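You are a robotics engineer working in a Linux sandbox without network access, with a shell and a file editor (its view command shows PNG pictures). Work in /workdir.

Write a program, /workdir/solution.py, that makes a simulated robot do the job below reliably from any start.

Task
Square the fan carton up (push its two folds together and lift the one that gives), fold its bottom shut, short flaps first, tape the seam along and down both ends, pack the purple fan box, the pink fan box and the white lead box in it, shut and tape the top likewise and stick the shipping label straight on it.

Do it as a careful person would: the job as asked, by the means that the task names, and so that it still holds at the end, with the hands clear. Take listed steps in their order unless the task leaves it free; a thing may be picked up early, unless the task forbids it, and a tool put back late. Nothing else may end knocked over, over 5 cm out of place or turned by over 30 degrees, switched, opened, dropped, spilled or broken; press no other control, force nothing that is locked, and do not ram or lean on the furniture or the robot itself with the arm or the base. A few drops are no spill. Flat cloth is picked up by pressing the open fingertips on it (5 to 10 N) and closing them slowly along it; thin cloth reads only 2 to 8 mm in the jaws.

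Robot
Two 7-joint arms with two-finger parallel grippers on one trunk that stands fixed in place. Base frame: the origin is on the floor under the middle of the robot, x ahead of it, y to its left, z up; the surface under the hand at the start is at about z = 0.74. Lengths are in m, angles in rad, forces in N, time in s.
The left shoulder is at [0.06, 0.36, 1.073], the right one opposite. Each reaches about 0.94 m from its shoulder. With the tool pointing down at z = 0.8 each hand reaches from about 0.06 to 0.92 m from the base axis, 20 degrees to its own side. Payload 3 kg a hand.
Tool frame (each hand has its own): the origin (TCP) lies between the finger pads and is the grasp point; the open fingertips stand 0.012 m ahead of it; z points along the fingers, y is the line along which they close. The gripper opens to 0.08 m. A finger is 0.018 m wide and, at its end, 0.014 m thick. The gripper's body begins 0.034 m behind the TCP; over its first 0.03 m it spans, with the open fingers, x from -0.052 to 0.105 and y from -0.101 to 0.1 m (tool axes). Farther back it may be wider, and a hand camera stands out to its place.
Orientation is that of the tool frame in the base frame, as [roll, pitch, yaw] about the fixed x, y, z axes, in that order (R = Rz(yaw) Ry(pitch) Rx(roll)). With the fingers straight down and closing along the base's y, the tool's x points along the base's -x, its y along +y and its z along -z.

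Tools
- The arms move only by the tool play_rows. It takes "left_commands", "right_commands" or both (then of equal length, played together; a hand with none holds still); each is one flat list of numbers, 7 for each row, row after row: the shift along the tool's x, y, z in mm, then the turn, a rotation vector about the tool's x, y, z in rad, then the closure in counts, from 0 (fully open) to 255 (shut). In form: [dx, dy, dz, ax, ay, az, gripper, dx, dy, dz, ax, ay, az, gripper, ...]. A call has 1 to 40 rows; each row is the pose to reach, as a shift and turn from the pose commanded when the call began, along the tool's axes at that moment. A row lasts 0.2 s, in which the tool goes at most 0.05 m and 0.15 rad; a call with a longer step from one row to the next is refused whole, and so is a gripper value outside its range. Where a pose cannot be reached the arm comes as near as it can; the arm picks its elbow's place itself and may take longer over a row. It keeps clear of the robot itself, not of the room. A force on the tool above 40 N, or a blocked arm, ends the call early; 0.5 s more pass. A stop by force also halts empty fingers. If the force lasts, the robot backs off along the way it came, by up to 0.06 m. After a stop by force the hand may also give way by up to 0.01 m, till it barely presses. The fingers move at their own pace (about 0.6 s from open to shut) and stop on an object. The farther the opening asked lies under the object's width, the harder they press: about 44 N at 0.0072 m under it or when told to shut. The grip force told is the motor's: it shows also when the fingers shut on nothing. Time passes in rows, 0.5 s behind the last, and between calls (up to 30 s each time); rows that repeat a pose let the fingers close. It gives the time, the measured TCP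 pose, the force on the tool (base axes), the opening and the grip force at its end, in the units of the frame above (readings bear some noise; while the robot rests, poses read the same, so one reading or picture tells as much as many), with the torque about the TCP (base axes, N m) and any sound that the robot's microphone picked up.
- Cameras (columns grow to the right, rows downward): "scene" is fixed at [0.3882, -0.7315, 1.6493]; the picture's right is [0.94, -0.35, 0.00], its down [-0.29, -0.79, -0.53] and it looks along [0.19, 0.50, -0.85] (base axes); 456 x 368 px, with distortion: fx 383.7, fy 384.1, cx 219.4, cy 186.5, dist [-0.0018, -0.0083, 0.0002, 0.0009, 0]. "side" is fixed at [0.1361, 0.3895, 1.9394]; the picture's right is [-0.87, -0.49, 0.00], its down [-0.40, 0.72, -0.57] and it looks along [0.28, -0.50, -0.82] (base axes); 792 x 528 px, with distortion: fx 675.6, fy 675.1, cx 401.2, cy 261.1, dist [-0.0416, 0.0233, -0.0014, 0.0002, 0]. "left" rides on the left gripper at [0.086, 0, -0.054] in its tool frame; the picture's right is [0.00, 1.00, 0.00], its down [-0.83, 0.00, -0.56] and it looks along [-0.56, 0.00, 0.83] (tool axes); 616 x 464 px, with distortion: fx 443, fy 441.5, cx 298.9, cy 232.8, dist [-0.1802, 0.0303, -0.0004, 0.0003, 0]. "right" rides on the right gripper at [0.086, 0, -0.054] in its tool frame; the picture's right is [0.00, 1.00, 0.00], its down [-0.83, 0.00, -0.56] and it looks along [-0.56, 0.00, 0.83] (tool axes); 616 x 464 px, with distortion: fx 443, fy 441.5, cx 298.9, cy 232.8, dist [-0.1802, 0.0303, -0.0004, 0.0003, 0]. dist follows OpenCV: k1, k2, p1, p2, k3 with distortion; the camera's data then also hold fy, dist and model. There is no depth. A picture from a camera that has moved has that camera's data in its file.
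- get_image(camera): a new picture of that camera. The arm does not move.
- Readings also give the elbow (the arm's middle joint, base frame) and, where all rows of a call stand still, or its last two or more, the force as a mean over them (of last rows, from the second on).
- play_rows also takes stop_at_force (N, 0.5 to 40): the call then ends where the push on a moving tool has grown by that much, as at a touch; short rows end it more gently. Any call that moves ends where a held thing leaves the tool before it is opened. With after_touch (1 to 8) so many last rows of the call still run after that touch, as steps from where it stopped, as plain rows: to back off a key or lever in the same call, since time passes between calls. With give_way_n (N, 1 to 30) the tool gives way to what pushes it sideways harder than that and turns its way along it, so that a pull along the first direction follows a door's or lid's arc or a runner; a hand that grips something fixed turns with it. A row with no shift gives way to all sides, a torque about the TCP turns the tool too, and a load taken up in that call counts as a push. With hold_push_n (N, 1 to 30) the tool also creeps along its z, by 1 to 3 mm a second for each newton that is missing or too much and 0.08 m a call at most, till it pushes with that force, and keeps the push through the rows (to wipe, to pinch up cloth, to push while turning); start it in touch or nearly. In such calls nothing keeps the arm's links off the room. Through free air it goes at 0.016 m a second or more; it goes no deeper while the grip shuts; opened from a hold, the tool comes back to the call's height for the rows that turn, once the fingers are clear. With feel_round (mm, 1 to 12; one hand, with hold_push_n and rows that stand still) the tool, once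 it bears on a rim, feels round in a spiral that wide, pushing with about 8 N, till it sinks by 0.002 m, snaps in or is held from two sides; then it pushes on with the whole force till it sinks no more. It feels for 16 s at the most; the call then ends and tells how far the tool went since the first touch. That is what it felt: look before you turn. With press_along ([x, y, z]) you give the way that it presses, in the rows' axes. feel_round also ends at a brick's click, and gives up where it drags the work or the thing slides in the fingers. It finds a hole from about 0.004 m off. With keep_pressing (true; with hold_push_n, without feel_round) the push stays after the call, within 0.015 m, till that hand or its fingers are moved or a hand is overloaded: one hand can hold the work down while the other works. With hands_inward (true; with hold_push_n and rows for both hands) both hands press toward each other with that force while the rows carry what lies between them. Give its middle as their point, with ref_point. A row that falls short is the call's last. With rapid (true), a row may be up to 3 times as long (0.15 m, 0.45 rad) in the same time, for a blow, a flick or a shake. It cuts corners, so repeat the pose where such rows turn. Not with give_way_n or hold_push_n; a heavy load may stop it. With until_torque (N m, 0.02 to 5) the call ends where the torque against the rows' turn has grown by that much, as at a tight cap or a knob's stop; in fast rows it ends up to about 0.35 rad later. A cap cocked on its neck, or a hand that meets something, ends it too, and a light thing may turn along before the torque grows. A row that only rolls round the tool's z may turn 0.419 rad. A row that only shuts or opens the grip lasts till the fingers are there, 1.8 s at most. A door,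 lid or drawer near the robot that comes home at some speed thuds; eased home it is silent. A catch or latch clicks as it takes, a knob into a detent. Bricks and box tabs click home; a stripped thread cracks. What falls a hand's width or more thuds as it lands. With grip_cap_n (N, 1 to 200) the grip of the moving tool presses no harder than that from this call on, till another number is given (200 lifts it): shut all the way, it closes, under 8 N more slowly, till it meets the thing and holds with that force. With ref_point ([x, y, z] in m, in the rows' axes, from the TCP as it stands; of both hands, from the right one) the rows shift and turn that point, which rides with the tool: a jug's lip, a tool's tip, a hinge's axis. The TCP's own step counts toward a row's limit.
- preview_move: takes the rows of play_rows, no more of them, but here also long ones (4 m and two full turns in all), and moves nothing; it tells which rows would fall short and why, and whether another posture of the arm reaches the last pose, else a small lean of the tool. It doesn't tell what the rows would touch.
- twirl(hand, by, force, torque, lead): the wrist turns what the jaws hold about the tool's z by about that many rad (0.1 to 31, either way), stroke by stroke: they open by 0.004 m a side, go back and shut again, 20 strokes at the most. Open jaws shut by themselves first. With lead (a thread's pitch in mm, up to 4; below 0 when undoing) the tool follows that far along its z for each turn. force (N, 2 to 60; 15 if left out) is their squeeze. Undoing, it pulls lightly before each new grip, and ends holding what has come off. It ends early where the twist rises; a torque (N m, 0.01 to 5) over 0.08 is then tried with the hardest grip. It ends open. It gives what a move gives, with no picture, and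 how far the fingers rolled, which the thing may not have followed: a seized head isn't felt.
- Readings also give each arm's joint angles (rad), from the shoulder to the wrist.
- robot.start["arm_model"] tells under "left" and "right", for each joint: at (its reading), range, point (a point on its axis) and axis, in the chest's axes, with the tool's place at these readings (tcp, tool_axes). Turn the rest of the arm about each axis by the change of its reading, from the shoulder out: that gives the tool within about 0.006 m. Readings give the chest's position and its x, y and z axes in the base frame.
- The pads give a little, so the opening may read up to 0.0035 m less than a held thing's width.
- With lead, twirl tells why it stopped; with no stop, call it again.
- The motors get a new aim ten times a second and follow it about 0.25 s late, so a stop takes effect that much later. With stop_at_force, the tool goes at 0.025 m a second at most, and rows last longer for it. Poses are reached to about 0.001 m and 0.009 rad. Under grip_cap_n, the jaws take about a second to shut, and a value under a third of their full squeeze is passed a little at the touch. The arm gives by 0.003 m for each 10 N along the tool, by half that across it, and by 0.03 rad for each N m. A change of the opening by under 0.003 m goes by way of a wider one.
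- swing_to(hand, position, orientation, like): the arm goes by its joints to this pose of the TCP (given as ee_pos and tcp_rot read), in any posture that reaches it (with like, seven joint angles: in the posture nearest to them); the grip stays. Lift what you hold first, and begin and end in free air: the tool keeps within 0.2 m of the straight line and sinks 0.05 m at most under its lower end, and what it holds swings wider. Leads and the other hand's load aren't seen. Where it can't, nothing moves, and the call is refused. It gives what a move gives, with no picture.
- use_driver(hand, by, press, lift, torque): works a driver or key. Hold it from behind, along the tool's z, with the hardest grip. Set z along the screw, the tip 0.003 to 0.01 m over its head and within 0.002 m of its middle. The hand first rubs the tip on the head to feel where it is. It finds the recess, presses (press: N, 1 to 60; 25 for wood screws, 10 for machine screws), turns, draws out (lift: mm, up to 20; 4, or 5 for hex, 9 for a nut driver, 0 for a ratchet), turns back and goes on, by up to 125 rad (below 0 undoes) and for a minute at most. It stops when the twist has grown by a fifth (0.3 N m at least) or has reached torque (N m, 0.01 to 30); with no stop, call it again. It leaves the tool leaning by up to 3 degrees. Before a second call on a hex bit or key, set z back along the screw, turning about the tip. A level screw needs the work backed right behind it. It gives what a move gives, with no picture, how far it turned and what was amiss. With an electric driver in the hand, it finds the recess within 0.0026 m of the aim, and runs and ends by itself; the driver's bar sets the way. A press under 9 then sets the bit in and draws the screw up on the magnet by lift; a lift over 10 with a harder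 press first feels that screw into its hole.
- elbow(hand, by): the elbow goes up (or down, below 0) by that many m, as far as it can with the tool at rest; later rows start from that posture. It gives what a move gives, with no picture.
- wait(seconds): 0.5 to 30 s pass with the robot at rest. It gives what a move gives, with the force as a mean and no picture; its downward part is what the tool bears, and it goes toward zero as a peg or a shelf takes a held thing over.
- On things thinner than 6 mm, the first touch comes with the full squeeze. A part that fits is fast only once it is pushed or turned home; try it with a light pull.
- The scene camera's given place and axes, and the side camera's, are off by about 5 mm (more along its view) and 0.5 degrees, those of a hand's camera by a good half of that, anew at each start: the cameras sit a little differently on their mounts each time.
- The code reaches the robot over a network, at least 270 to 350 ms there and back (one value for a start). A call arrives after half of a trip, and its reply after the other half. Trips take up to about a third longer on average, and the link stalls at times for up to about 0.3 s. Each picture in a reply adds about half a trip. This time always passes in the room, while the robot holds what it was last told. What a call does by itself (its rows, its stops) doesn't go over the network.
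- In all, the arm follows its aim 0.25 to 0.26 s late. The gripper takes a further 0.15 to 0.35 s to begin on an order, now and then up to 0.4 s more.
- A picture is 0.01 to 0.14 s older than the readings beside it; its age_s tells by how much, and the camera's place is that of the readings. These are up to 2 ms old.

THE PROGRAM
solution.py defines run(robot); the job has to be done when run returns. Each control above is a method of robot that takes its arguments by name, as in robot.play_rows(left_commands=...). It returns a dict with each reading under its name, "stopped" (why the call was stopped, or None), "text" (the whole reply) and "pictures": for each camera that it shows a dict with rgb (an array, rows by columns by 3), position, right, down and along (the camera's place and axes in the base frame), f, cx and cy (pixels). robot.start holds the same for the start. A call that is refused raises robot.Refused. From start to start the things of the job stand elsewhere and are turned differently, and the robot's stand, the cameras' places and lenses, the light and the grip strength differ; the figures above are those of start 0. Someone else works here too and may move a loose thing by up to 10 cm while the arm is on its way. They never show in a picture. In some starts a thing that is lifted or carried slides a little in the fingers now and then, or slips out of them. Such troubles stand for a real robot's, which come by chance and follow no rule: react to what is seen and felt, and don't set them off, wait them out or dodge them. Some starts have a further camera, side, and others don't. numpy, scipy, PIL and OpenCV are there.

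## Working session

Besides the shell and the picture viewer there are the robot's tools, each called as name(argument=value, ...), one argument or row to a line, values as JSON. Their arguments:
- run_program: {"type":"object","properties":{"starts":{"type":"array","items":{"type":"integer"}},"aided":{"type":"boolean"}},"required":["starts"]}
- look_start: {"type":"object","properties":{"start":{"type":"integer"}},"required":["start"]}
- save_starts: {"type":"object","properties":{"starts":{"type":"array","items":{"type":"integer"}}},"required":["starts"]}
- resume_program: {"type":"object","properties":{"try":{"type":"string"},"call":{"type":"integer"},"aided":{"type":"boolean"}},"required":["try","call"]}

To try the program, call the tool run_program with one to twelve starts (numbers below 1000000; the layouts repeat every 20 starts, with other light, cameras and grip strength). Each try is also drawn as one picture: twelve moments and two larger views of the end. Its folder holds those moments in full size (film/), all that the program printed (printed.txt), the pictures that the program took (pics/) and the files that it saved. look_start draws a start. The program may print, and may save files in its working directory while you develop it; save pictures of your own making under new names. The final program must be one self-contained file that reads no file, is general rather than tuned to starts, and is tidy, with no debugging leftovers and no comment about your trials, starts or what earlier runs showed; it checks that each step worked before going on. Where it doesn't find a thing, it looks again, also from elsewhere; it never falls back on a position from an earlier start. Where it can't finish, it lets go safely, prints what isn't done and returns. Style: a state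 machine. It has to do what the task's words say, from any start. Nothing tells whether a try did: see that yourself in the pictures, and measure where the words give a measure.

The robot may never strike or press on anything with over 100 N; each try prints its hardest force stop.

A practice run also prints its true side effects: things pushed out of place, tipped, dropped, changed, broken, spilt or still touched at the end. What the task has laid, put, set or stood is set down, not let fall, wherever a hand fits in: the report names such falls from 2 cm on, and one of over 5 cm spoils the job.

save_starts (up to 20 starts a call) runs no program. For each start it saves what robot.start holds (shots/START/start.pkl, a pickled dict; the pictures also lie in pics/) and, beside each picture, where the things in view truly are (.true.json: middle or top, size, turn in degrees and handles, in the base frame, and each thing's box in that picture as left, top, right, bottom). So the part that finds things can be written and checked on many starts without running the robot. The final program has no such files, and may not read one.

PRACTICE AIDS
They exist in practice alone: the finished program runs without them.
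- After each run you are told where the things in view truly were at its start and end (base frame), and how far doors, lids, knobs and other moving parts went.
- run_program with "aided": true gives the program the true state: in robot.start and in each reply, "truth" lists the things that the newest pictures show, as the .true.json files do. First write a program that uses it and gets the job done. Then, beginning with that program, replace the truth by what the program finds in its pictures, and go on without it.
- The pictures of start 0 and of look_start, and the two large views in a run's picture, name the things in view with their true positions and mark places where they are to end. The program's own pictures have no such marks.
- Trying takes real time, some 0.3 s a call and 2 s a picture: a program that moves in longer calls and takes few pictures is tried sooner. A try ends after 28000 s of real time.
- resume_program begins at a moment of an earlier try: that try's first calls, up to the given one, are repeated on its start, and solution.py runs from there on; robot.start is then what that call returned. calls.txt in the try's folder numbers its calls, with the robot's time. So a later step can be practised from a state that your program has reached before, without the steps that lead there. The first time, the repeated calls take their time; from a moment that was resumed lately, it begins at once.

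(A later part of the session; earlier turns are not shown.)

```bash
cd /workdir && ls && cmp solution.py bak/solution_060.py && wc -l core.py things.py sight.py eyes.py job.py solution.py
```

```text
__pycache__
aa.pkl
aa.py
aa2.py
aa3.py
bak
cal.py
clear.py
core.py
dev.py
dl.py
drawlay.py
edit51.py
edit52.py
edit53.py
edit54.py
edit55.py
edit56.py
edit57.py
edit58.py
edit59.py
exp.py
exp_diamond.py
exp_drop.py
exp_flip.py
exp_fold.py
exp_foldb.py
exp_gun.py
exp_jam.py
exp_label.py
exp_look.py
exp_old.py
exp_pry.py
exp_sq.py
exp_stand.py
extra.json
eyes.py
fake.py
fake.txt
fake_all.txt
fakejob.py
finds.py
good045.py
gunslip.py
gunt.py
ikfit.py
job.py
job_old.py
kin.py
lay2.py
layouts.py
lib0.py
logs.py
margins.py
mk.sh
mkextra.py
mont.py
pic.py
pics
roller.py
runs
scan.py
scan.txt
scan2.py
scan3.py
scan4.py
scan5.py
scan_old.txt
seam.py
seq.py
shapes.py
shots
sight.py
slips.py
snd.py
solution.py
start0
stations.py
su.py
t.py
t_att.py
t_box.py
t_check.py
t_cl.py
t_edge.py
t_edge2.py
t_end.py
t_end2.py
t_flat.py
t_fold.py
t_gain.py
t_gap.py
t_h2.py
t_handle.py
t_hold.py
t_in.py
t_lay.py
t_moved.py
t_pink.py
t_pink2.py
t_pivot.py
t_plan.py
t_roll.py
t_seam.py
t_side.py
t_slide.py
t_sw.py
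t_tape.py
t_tape2.py
t_w.py
tb.py
things.py
tp.py
trace.py
v
vc.py
vt.py
wall.py
   411 core.py
   103 things.py
   297 sight.py
   151 eyes.py
   896 job.py
  1858 solution.py
  3716 total
```

```bash
cd /workdir && cat core.py things.py
```

```text
"""Squares a flat carton up, tapes its bottom, packs three boxes in it, tapes its top and labels it.

`run` steps through the states of `Job`. The job sees through `Eyes` and acts through `Hands`.
"""
from collections import Counter
from contextlib import suppress
from itertools import product

import cv2
import numpy as np
from scipy.ndimage import binary_fill_holes
from scipy.spatial.transform import Rotation

# ---------------------------------------------------------------------------
# Geometry. Lengths are in metres, angles in degrees, poses are 4 x 4 matrices.
# ---------------------------------------------------------------------------

X, Y, Z = np.eye(3)
norm = np.linalg.norm
inv = np.linalg.inv


def cos(angle):
    return np.cos(np.radians(angle))


def sin(angle):
    return np.sin(np.radians(angle))


def unit(v):
    return np.asarray(v, float) / norm(v)


def heading(angle):
    """The level unit vector at this bearing."""
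    return np.array([cos(angle), sin(angle), 0.0])


def bearing(v):
    return np.degrees(np.arctan2(v[1], v[0]))


def wrap(angle, period=360):
    return (angle + period / 2) % period - period / 2


def rotation(axis, angle):
    return Rotation.from_rotvec(unit(axis) * np.radians(angle)).as_matrix()


def axes(along, side):
    """The orientation whose z is `along` and whose x lies towards `side`."""
    z = unit(along)
    x = unit(side - z * (side @ z))
    return np.column_stack([x, np.cross(z, x), z])


def leaning(side, angle, camera):
    """Fingers down, the camera towards `camera`, then the wrist leant over towards `side`."""
    return rotation(np.cross(Z, side), angle) @ axes(-Z, camera)


def pose(point=(0, 0, 0), turn=np.eye(3), at=(0, 0, 0)):
    """The pose with orientation `turn` that puts its own point `at` on `point`."""
    result = np.eye(4)
    result[:3, :3] = turn
    result[:3, 3] = np.asarray(point, float) - turn @ np.asarray(at, float)
    return result


def placed(points, p):
    return np.asarray(points) @ p[:3, :3].T + p[:3, 3]


def shifted(p, by):
    return pose(p[:3, 3] + by, p[:3, :3])


def turned(p, axis, angle, about):
    return pose(about, rotation(axis, angle), about) @ p


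def step_between(a, b):
    """Shift and rotation vector from pose a to pose b, in the axes of a."""
    return a[:3, :3].T @ (b[:3, 3] - a[:3, 3]), Rotation.from_matrix(a[:3, :3].T @ b[:3, :3]).as_rotvec()


def blend(a, b, share):
    shift, turn = step_between(a, b)
    return a @ pose(shift * share, Rotation.from_rotvec(turn * share).as_matrix())


def resample(paths, longest, widest):
    """Cut paths that are played together into equal numbers of small steps."""
    rows = [[] for _ in paths]
    for k in range(1, max(map(len, paths))):
        legs = [(path[min(k - 1, len(path) - 1)], path[min(k, len(path) - 1)]) for path in paths]
        steps = [step_between(*leg) for leg in legs]
        count = max(1, int(np.ceil(max(max(norm(d) / longest, norm(a) / widest) for d, a in steps) - 1e-6)))
        for row, leg in zip(rows, legs):
            row += [blend(*leg, i / count) for i in range(1, count + 1)]
    return rows


class Trouble(Exception):
    """A step did not work."""


# ---------------------------------------------------------------------------
# The arms
# ---------------------------------------------------------------------------

HANDS = ('left', 'right')
TIP = 0.012                     # the fingertips, ahead of the tool's origin
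FINGER_WIDTH, FINGER_THICKNESS = 0.018, 0.014
WIDE_OPEN = 0.08
WRIST, CAMERA = (0, 0, -0.207), (0.10, 0, -0.07)   # in the tool's frame
HOME = {'left': (0.46, 0.30, 1.33), 'right': (0.48, -0.46, 1.35)}   # of the wrists, where the hands are free to turn
PARKED = {'left': (0.36, 0.58, 1.40), 'right': (0.38, -0.56, 1.40)}  # and where they are out of each other's way
SAFE_HEIGHT = 1.07              # of the tool, over all that stands on the table
PLAN_STEP = (0.04, 0.2)         # metres and radians between the poses of a plan
FIXED_BALLS = 5                 # how many of an arm's balls lie in its foot and shoulder
HAND_BALLS = np.array([(0, -0.07, -0.07, 0.035), (0, 0.07, -0.07, 0.035), (*CAMERA, 0.02), (0.045, 0.045, -0.13, 0.03),
                       (0, 0, -0.14, 0.046), (0, 0, -0.2, 0.05), (0, 0, -0.245, 0.045)])    # they fill it out: centre, radius


def other(hand):
    return HANDS[hand == 'left']


def hand_balls(*poses):
    return np.vstack([np.column_stack([placed(HAND_BALLS[:, :3], p), HAND_BALLS[:, 3]]) for p in poses])


def gaps(arms, balls):
    """How far each of many arms is from the nearest of these balls."""
    return (norm(arms[:, :, None, :3] - balls[:, :3], axis=3) - arms[:, :, None, 3] - balls[:, 3]).min((1, 2))


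class Arm:
    """Kinematics of one arm, worked for many postures at a time."""

    def __init__(self, start, hand):
        model = start['arm_model'][hand]
        chest = pose(start['chest position'], np.array(start['chest axes']).T)
        self.rest = np.array(model['at'])
        self.low, self.high = np.array(model['range']).T
        self.low[3] = 0.5       # the elbow is straight here
        self.points = np.array(model['point']) @ chest[:3, :3].T + chest[:3, 3]
        self.axes = np.array([unit(a) for a in np.array(model['axis']) @ chest[:3, :3].T])
        tool = np.array(model['tool_axes'])
        self.tool = chest @ pose(model['tcp'], axes(tool[2], tool[0]))
        self.skew = np.cross(np.eye(3), self.axes[:, None])
        self.shoulder = self.points[0]
        self.overhang = CAMERA  # the point of the hand or its load that stands out most, in the tool's frame

    def chain(self, joints):
        """Tool position, tool orientation, joint points and joint axes of each posture."""
        change = (joints - self.rest)[..., None, None]
        turns = np.eye(3) + np.sin(change) * self.skew + (1 - np.cos(change)) * (self.skew @ self.skew)
        turn, shift = np.tile(np.eye(3), (len(joints), 1, 1)), 0
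        points, directions = np.empty((2, len(joints), 7, 3))
        for i in range(7):
            points[:, i] = turn @ self.points[i] + shift
            directions[:, i] = turn @ self.axes[i]
            turn = turn @ turns[:, i]
            shift = points[:, i] - turn @ self.points[i]
        return turn @ self.tool[:3, 3] + shift, turn @ self.tool[:3, :3], points, directions

    def solve(self, joints, goal, rounds, moving=np.ones(7)):
        """Bring each posture to the pose with the least joint motion, as the robot does."""
        for _ in range(rounds):
            place, turn, points, directions = self.chain(joints)
            twist = Rotation.from_matrix(goal[:3, :3] @ turn.transpose(0, 2, 1)).as_rotvec()
            error = np.hstack([goal[:3, 3] - place, 0.3 * twist])
            levers = np.dstack([np.cross(directions, place[:, None] - points), 0.3 * directions]) * moving[:, None]
            square = levers.transpose(0, 2, 1) @ levers + 1e-4 * np.eye(6)
            change = (levers @ np.linalg.solve(square, error[..., None]))[..., 0]
            change /= np.maximum(1, np.abs(change).max(1, keepdims=True) / 0.5)
            joints = np.clip(joints + change, self.low, self.high)
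        return joints, norm(error, axis=1), points, directions

    def balls(self, points, directions):
        """Balls that fill out the arm in each posture, from its foot to the wrist."""
        shoulder, upper, elbow, wrist = points[:, 0], points[:, 2], points[:, 3], points[:, 4]
        forearm, inward = -np.sign(self.shoulder[1]) * directions[:, 4:6].transpose(1, 0, 2)
        balls = [*[(shoulder - Z * down, 0.065) for down in (0.2, 0.1)],
                 *[(shoulder + directions[:, 1] * out, 0.072) for out in (-0.07, 0, 0.07)],
                 *[(shoulder + (upper - shoulder) * share, 0.065) for share in (0.35, 0.65, 1)], (elbow, 0.09),
                 *[(wrist - forearm * back + inward * out, radius) for back, out, radius in
                   ((0.3, 0, 0.06), (0.22, 0.01, 0.06), (0.14, 0.07, 0.035), (0.07, 0.085, 0.035), (0, 0.08, 0.042), (0, 0, 0.053))]]
        return np.stack([np.column_stack([centre, np.full(len(centre), radius)]) for centre, radius in balls], axis=1)

    def best_posture(self, rows, obstacles):
        """The posture from which these poses follow best, the strain of it, and the arm's balls at each pose.

        Strain grows as joints near their ends, and as the arm nears each pose's obstacles or what its hand carries,
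        and as the elbow sinks, swings round or sticks out.
        """
        seeds = np.array([[0, 0.2, swivel, 2, twist, 1.2, roll] for swivel in np.linspace(-1.8, 1.8, 13)
                          for twist in (-2, -0.7, 0.7, 2) for roll in (-2.6, -0.8, 1)])
        first, error, _, _ = self.solve(seeds, rows[0], 25, moving=np.array([1, 1, 0, 1, 1, 1, 1]))
        first = first[error < 1e-3]
        if not len(first):
            return None, np.inf, [np.empty((0, 4))] * len(rows)
        joints = first = first[np.unique(first.round(1), axis=0, return_index=True)[1]]
        worst, trail = np.zeros((8, len(first))), []
        for goal, others in zip(rows, obstacles):
            joints, error, points, directions = self.solve(joints, goal, 3)
            margin = np.minimum(joints - self.low, self.high - joints).min(1)
            elbow, wrist, arm = points[:, 3], points[:, 4], self.balls(points, directions)
            own_room = gaps(arm[:, :12], np.array([[*placed(self.overhang, goal), 0]]))
            sideways = np.cross(wrist - self.shoulder, Z)
            swung = abs(((elbow - self.shoulder) * sideways).sum(1)) / norm(sideways, axis=1)
            worst = np.maximum(worst, [1 - margin / 0.45, error / 0.004, (0.08 - gaps(arm, others)) / 0.04, (0.07 - own_room) / 0.03,
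                                       (self.shoulder[2] + 0.12 - elbow[:, 2]) / 0.2, swung / 0.35, abs(joints - first)[:, 2] - 1.5,
                                       (abs(elbow[:, 1]) - np.maximum(0.56, abs(wrist[:, 1]))) / 0.06])
            trail.append(arm)
        strain = (worst ** 2).sum(0) + 0.03 * first[:, 2] ** 2 + 0.01 * first[:, 4] ** 2
        best = np.argmin(strain)
        return first[best], strain[best], [arm[best] for arm in trail]


class Hands:
    """Both hands: what they were last told, what they read, and the moves that the job is made of."""

    def __init__(self, robot):
        self.robot = robot
        self.reply = robot.start
        self.arms = {hand: Arm(robot.start, hand) for hand in HANDS}
        self.aim = {hand: self.measured(hand) for hand in HANDS}
        self.opening = {hand: self.gap(hand) for hand in HANDS}
        self.home, self.ahead = dict(HOME), dict.fromkeys(HANDS, 0)
        self.heard = []

    def load(self, hand, overhang=CAMERA, ahead=0):
        """Note what now stands out from a hand, and how much farther ahead its home is for that load."""
        self.arms[hand].overhang, self.ahead[hand] = overhang, ahead

    def at_home(self, hand, turn):
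        return pose(self.home[hand] + self.ahead[hand] * (X - Z / 2), turn, WRIST)

    def measured(self, hand):
        turn = Rotation.from_euler('xyz', self.reply[hand + '_tcp_rot']).as_matrix()
        return pose(self.reply[hand + '_ee_pos'], turn)

    def force(self, hand):
        return np.array(self.reply[hand + '_force'])

    def torque(self, hand):
        return np.array(self.reply[hand + '_moment'])

    def gap(self, hand):
        return self.reply[hand + '_finger_gap']

    def holds(self, hand, width):
        return max(width - 0.004, 0.0015) < self.gap(hand) < width + 0.004

    def wait(self, seconds):
        self.reply = self.robot.wait(seconds=seconds)

    def move(self, left=None, right=None, speed=0.2, spin=0.65, dwell=0, **options):
        """Take either hand or both through a pose or a list of poses. Tells whether a touch ended it."""
        goals = {hand: path for hand, path in zip(HANDS, (left, right)) if path is not None}
        paths = [[self.aim[hand]] + (path if isinstance(path, list) else [path]) for hand, path in goals.items()]
        rows = [row + row[-1:] * dwell for row in resample(paths, speed * 0.2, spin * 0.2)]
        for first in range(0, len(rows[0]), 40):
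            if self._play({hand: row[first:first + 40] for hand, row in zip(goals, rows)}, options):
                return True
        return False

    def _play(self, rows, options):
        commands = {}
        for hand, poses in rows.items():
            closure = round(255 * float(np.clip(1 - self.opening[hand] / WIDE_OPEN, 0, 1)))
            steps = [step_between(self.aim[hand], p) for p in poses]
            commands[hand + '_commands'] = [float(v) for d, a in steps for v in (*(d * 1000), *a, closure)]
        self.reply = self.robot.play_rows(**commands, **options)
        stopped, text = self.reply['stopped'], self.reply['text']
        self.heard += self.reply.get('heard', '').split(', ')
        touched = bool(stopped) and 'as much as was asked' in text
        for hand, poses in rows.items():
            if touched:
                way = poses[-1][:3, 3] - self.aim[hand][:3, 3]
                gone = (self.measured(hand)[:3, 3] - self.aim[hand][:3, 3]) @ way / max(way @ way, 1e-9)
                self.aim[hand] = blend(self.aim[hand], poses[-1], gone)
            else:
                self.aim[hand] = poses[-1]
        if stopped:
            self.settle(*(set(HANDS) - set(rows)))
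        if (stopped and not touched) or 'out of reach' in text or 'leant' in text:
            self.settle(*(HANDS if 'is now the measured one' in text else rows))
            raise Trouble('a move was cut short: %s' % (stopped or 'out of reach'))
        return touched

    def settle(self, *hands):
        """Count further moves from where the hands really are."""
        for hand in hands:
            self.aim[hand] = self.measured(hand)

    def shift(self, left=None, right=None, **options):
        """Move either hand or both by a vector."""
        goals = {hand: shifted(self.aim[hand], by) for hand, by in zip(HANDS, (left, right)) if by is not None}
        return self.move(**goals, **options)

    def touch(self, force, left=None, right=None):
        """Move on by a vector, at the most, until something is met. Tells whether it was."""
        return self.shift(left, right, speed=0.02, stop_at_force=force)

    def bear(self, force, reach, push=None, stiffness=2500, **ways):
        """Move either hand or both on along their ways till they push with this force. Tells how far that was.

        Unlike a touch, this leaves the other hand's push as it is.
        """
        gone = 0
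        while gone < reach:
            missing = force - (push() if push else np.mean([-self.force(hand) @ way for hand, way in ways.items()]))
            if missing < min(0.12 * force, 1.5):
                return gone
            step = min(missing / stiffness, reach - gone + 1e-4)
            self.shift(**{hand: way * step for hand, way in ways.items()}, speed=0.03, dwell=2)
            gone += step
        raise Trouble('nothing to press on for: %s' % ' and '.join(ways))

    def grip(self, left=None, right=None, squeeze=200):
        """Set the opening of either hand or both, standing still."""
        hands = {hand: gap for hand, gap in zip(HANDS, (left, right)) if gap is not None}
        self.opening.update(hands)
        self.move(**{hand: self.aim[hand] for hand in hands}, dwell=2, grip_cap_n=squeeze)

    def round_trips(self, paths):
        """The poses in which the hands go from home along their paths, in step, and back."""
        length = max(map(len, paths.values()))
        trips = [[self.at_home(hand, path[0][:3, :3]), *path, *path[-1:] * (length - len(path)),
                  self.at_home(hand, path[-1][:3, :3])] for hand, path in paths.items()]
        return {hand: trip[:1] + rows for hand, trip, rows in zip(paths, trips, resample(trips, *PLAN_STEP))}

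    def plan(self, clear_of=(), later=(), **paths):
        """For each hand: its pose at home, the posture to begin its path in, and the strain.

        A single hand keeps clear of the resting arm, and of that hand's poses `clear_of`.
        Its path goes on through the poses `later`, by which time that arm has left.
        """
        trips, plans = self.round_trips({hand: [*path, *later] for hand, path in paths.items()}), {}
        if len(paths) == 1:
            (hand, rows), = trips.items()
            resting = self.arms[other(hand)]
            arm, = resting.balls(*resting.chain(np.array([self.reply[other(hand) + '_joint angles']]))[2:])
            early = len(resample([[rows[0], *paths[hand]]], *PLAN_STEP)[0]) if later else len(rows)
            obstacles = [np.vstack([arm if k <= early else arm[:FIXED_BALLS], hand_balls(self.aim[other(hand)], *clear_of)])
                         for k in range(len(rows))]
            return {hand: (rows[0], *self.arms[hand].best_posture(rows, obstacles)[:2])}
        trail = [np.empty((0, 4))] * len(trips['left'])
        for hand in ('right', 'left', 'right'):
            obstacles = [np.vstack([arm, hand_balls(p)]) for arm, p in zip(trail, trips[other(hand)])]
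            posture, strain, trail = self.arms[hand].best_posture(trips[hand], obstacles)
            plans[hand] = (trips[hand][0], posture, strain)
        return plans

    def strain(self, hand, path):
        """How hard a path is for one arm while the other is parked."""
        rows = self.round_trips({hand: path})[hand]
        return self.arms[hand].best_posture(rows, [np.array([[*PARKED[other(hand)], 0.1]])] * len(rows))[1]

    def park(self, hand):
        self.prepare(**{hand: [pose(PARKED[hand], axes(-Z, -X), WRIST)]})

    def go_home(self, *hands):
        self.move(**{hand: self.at_home(hand, self.aim[hand][:3, :3]) for hand in hands})

    def retreat(self, *hands):
        """Back off, rise and go home, as far as each can be done; where no straight way leads home, swing there."""
        with suppress(Trouble):
            self.shift(**{hand: Z * 0.01 - self.aim[hand][:3, 2] * 0.03 for hand in hands}, speed=0.05)
        with suppress(Trouble):
            self.shift(**{hand: Z * np.clip(SAFE_HEIGHT - self.aim[hand][2, 3], 0.001, 0.25) for hand in hands}, speed=0.1)
        try:
            self.go_home(*hands)
        except Trouble:
            for hand in hands:
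                goal = self.at_home(hand, axes(-Z, -X))
                self.swing(hand, goal, self.plan(**{hand: [goal]})[hand][1])

    def prepare(self, clear_of=(), later=(), **paths):
        """By way of home, bring each hand to the first pose of its path, in a posture that suits all of it."""
        self.go_home(*paths)
        for hand, (home, posture, _) in self.plan(clear_of, later, **paths).items():
            self.swing(hand, home, posture)
        self.move(**{hand: path[0] for hand, path in paths.items()}, dwell=2)

    def swing(self, hand, goal, posture):
        """Go to a pose and posture by the joints; in two halves, if the robot finds no way in one."""
        if posture is None:
            raise Trouble('the %s arm has no posture for its next step' % hand)
        try:
            self._swing(hand, goal, posture)
        except self.robot.Refused:
            half_way = (posture + self.reply[hand + '_joint angles']) / 2
            (place,), (turn,), _, _ = self.arms[hand].chain(half_way[None])
            self._swing(hand, pose(place, turn), half_way)
            self._swing(hand, goal, posture)

    def _swing(self, hand, goal, posture):
        angles = (Rotation.from_rotvec([1e-4, 2e-4, 0]) * Rotation.from_matrix(goal[:3, :3])).as_euler('xyz')
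        self.reply = self.robot.swing_to(hand=hand, position=goal[:3, 3].tolist(), orientation=angles.tolist(),
                                         like=posture.tolist())
        self.aim[hand] = goal
        if self.reply['stopped']:
            self.settle(*HANDS)
            raise Trouble('a swing was cut short: %s' % self.reply['stopped'])


# ---------------------------------------------------------------------------
# The things of the job. The place of one that lies on the table is (x, y, bearing).
# ---------------------------------------------------------------------------

TABLE = 0.74
LENGTH, WIDTH = 0.24, 0.20      # of the carton's panels
HALF_LENGTH, HALF_WIDTH = 0.1218, 0.1018    # from its middle to the middle of the card
CARD = 0.0035
OUTER_LENGTH, OUTER_WIDTH = HALF_LENGTH + CARD / 2, HALF_WIDTH + CARD / 2
WALL, FLAP = 0.094, 0.10        # between the short flaps' hinges; from hinge to tip
RIM_UPSIDE_DOWN, RIM_UPRIGHT = 0.198, 0.0998    # height of the short flaps' hinges
LONG_HINGE = 0.004              # the long flaps' hinges, over those of the short ones
LID = LONG_HINGE + CARD / 2     # the face of the shut long flaps, likewise
FLAT_HALF = (LENGTH + WIDTH) / 2
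# How far the near, far, left and right flap are folded in; those that were let go half way have sprung back.
OPEN, SHUT, SPRUNG = (0, 0, 0, 0), (), [(88, 88, 40, 0), (88, 88, 40, 40)]

ROLL, ROLLER = 0.055, 0.0135    # radii of the gun's roll of tape and of its roller
ROLLER_FROM_ROLL = np.array([0.107, -0.060, 0.029])     # from under the roll's middle, as the gun lies
GUN_GRIP = pose((-0.178, 0.033, 0), np.diag([-1.0, 1, -1]))     # the tool, in the roller's frame
HANDLE_WIDTH = 0.022
GRIP_STIFFNESS = 25             # N m for each radian that the gun is twisted in the jaws
HANDLE_END = (0.119, 0, 0)      # in the tool's frame
GUN_NOSE, GUN_TAIL = 0.121, -0.19   # from the roll's middle

BOXES = {'purple': (0.178, 0.054, 0.076), 'pink': (0.178, 0.054, 0.076), 'white': (0.10, 0.04, 0.04)}
LABEL_LENGTH, LABEL_WIDTH, FEEDER_HEIGHT = 0.114, 0.092, 0.075


def cuboid(low, high):
    return np.array([(x, y, z) for z in (low[2], high[2]) for x in (low[0], high[0]) for y in (low[1], high[1])])


def block(length, width, top, foot=0):
    return cuboid((-length / 2, -width / 2, foot), (length / 2, width / 2, top))


def disc(radius, height):
    return np.array([heading(angle) * radius + Z * height for angle in range(0, 360, 15)])


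def lying(place):
    return pose((place[0], place[1], TABLE), axes(Z, heading(place[2])))


def alike(place, another, distance, angle):
    return norm((place - another) / [distance, distance, angle]) < 1


HANDLE = cuboid((GUN_TAIL, -0.038, 0.016), (-0.059, -0.016, 0.044))
BARE_HANDLE = block(0.118, 0.023, 0.033, 0.005)     # what shows of it when the gun lies wrongly
HANDLE_TO_ROLL = 0.131          # from the middle of that
# The convex parts with which each thing takes up room on the table; the label's is its feeder.
BULK = {'gun': [HANDLE, disc(ROLL, 0), cuboid((0, -0.074, 0), (GUN_NOSE, -0.03, 0))],
        'label': [cuboid((-0.086, -0.06, 0), (0.057, 0.06, 0))],
        **{name: [block(*size)] for name, size in BOXES.items()}}
LABEL_WAY = cuboid((0.05, -0.05, 0), (0.22, 0.035, 0))     # what the hand needs ahead of the feeder


def rim_points(parts, place):
    """Points every few millimetres round the footprints of these parts."""
    points = []
    for part in parts:
        ring = cv2.convexHull(placed(part, lying(place))[:, :2].astype(np.float32))[:, 0]
        points += [np.linspace(a, b, int(norm(b - a) / 0.005) + 2) for a, b in zip(ring, np.roll(ring, -1, axis=0))]
    return np.vstack(points)


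class Carton:
    """A standing carton. `end` points along the seam towards the robot, `side` across it to the right."""

    def __init__(self, x, y, direction, corner, rim):
        self.place, self.rim = np.array([x, y, direction, corner]), rim
        self.middle, self.direction, self.corner = np.array([x, y, TABLE]), direction, corner
        self.end, self.side = heading(direction), heading(direction + corner)

    def point(self, along, across, up):
        """A point by its distances from the middle of the rim."""
        return self.middle + along * self.end + across * self.side + (self.rim + up) * Z

    def towards(self, goal, share):
        """The carton on its way to another place."""
        return Carton(*(self.place + (goal.place - self.place) * share), goal.rim)

    def walls(self):
        return np.array([self.point(*corner) for corner in block(2 * OUTER_LENGTH, 2 * OUTER_WIDTH, LID, -self.rim)])

    def flaps(self, angles):
        """The near, far, left and right flap, each folded in by its angle."""
        near, far, left, right = angles
        short = [[self.point(sign * (HALF_LENGTH - r * sin(angle)), across, r * cos(angle))
                  for r in (0, FLAP) for across in (-WIDTH / 2, WIDTH / 2)] for sign, angle in ((1, near), (-1, far))]
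        long = [[self.point(along, sign * (HALF_WIDTH - r * sin(angle)), LONG_HINGE + r * cos(angle))
                 for r in (0, FLAP) for along in (-LENGTH / 2, LENGTH / 2)] for sign, angle in ((-1, left), (1, right))]
        return list(np.array(short + long))

    def room(self, points, spots=None):
        """How far the nearest of these points is from its footprint, or from the area between spots (along, across)."""
        corners = self.walls() if spots is None else np.array([self.point(*spot, 0) for spot in spots])
        ring = cv2.convexHull(corners[:, :2].astype(np.float32))
        return min(-cv2.pointPolygonTest(ring, (float(x), float(y)), True) for x, y in points)
```

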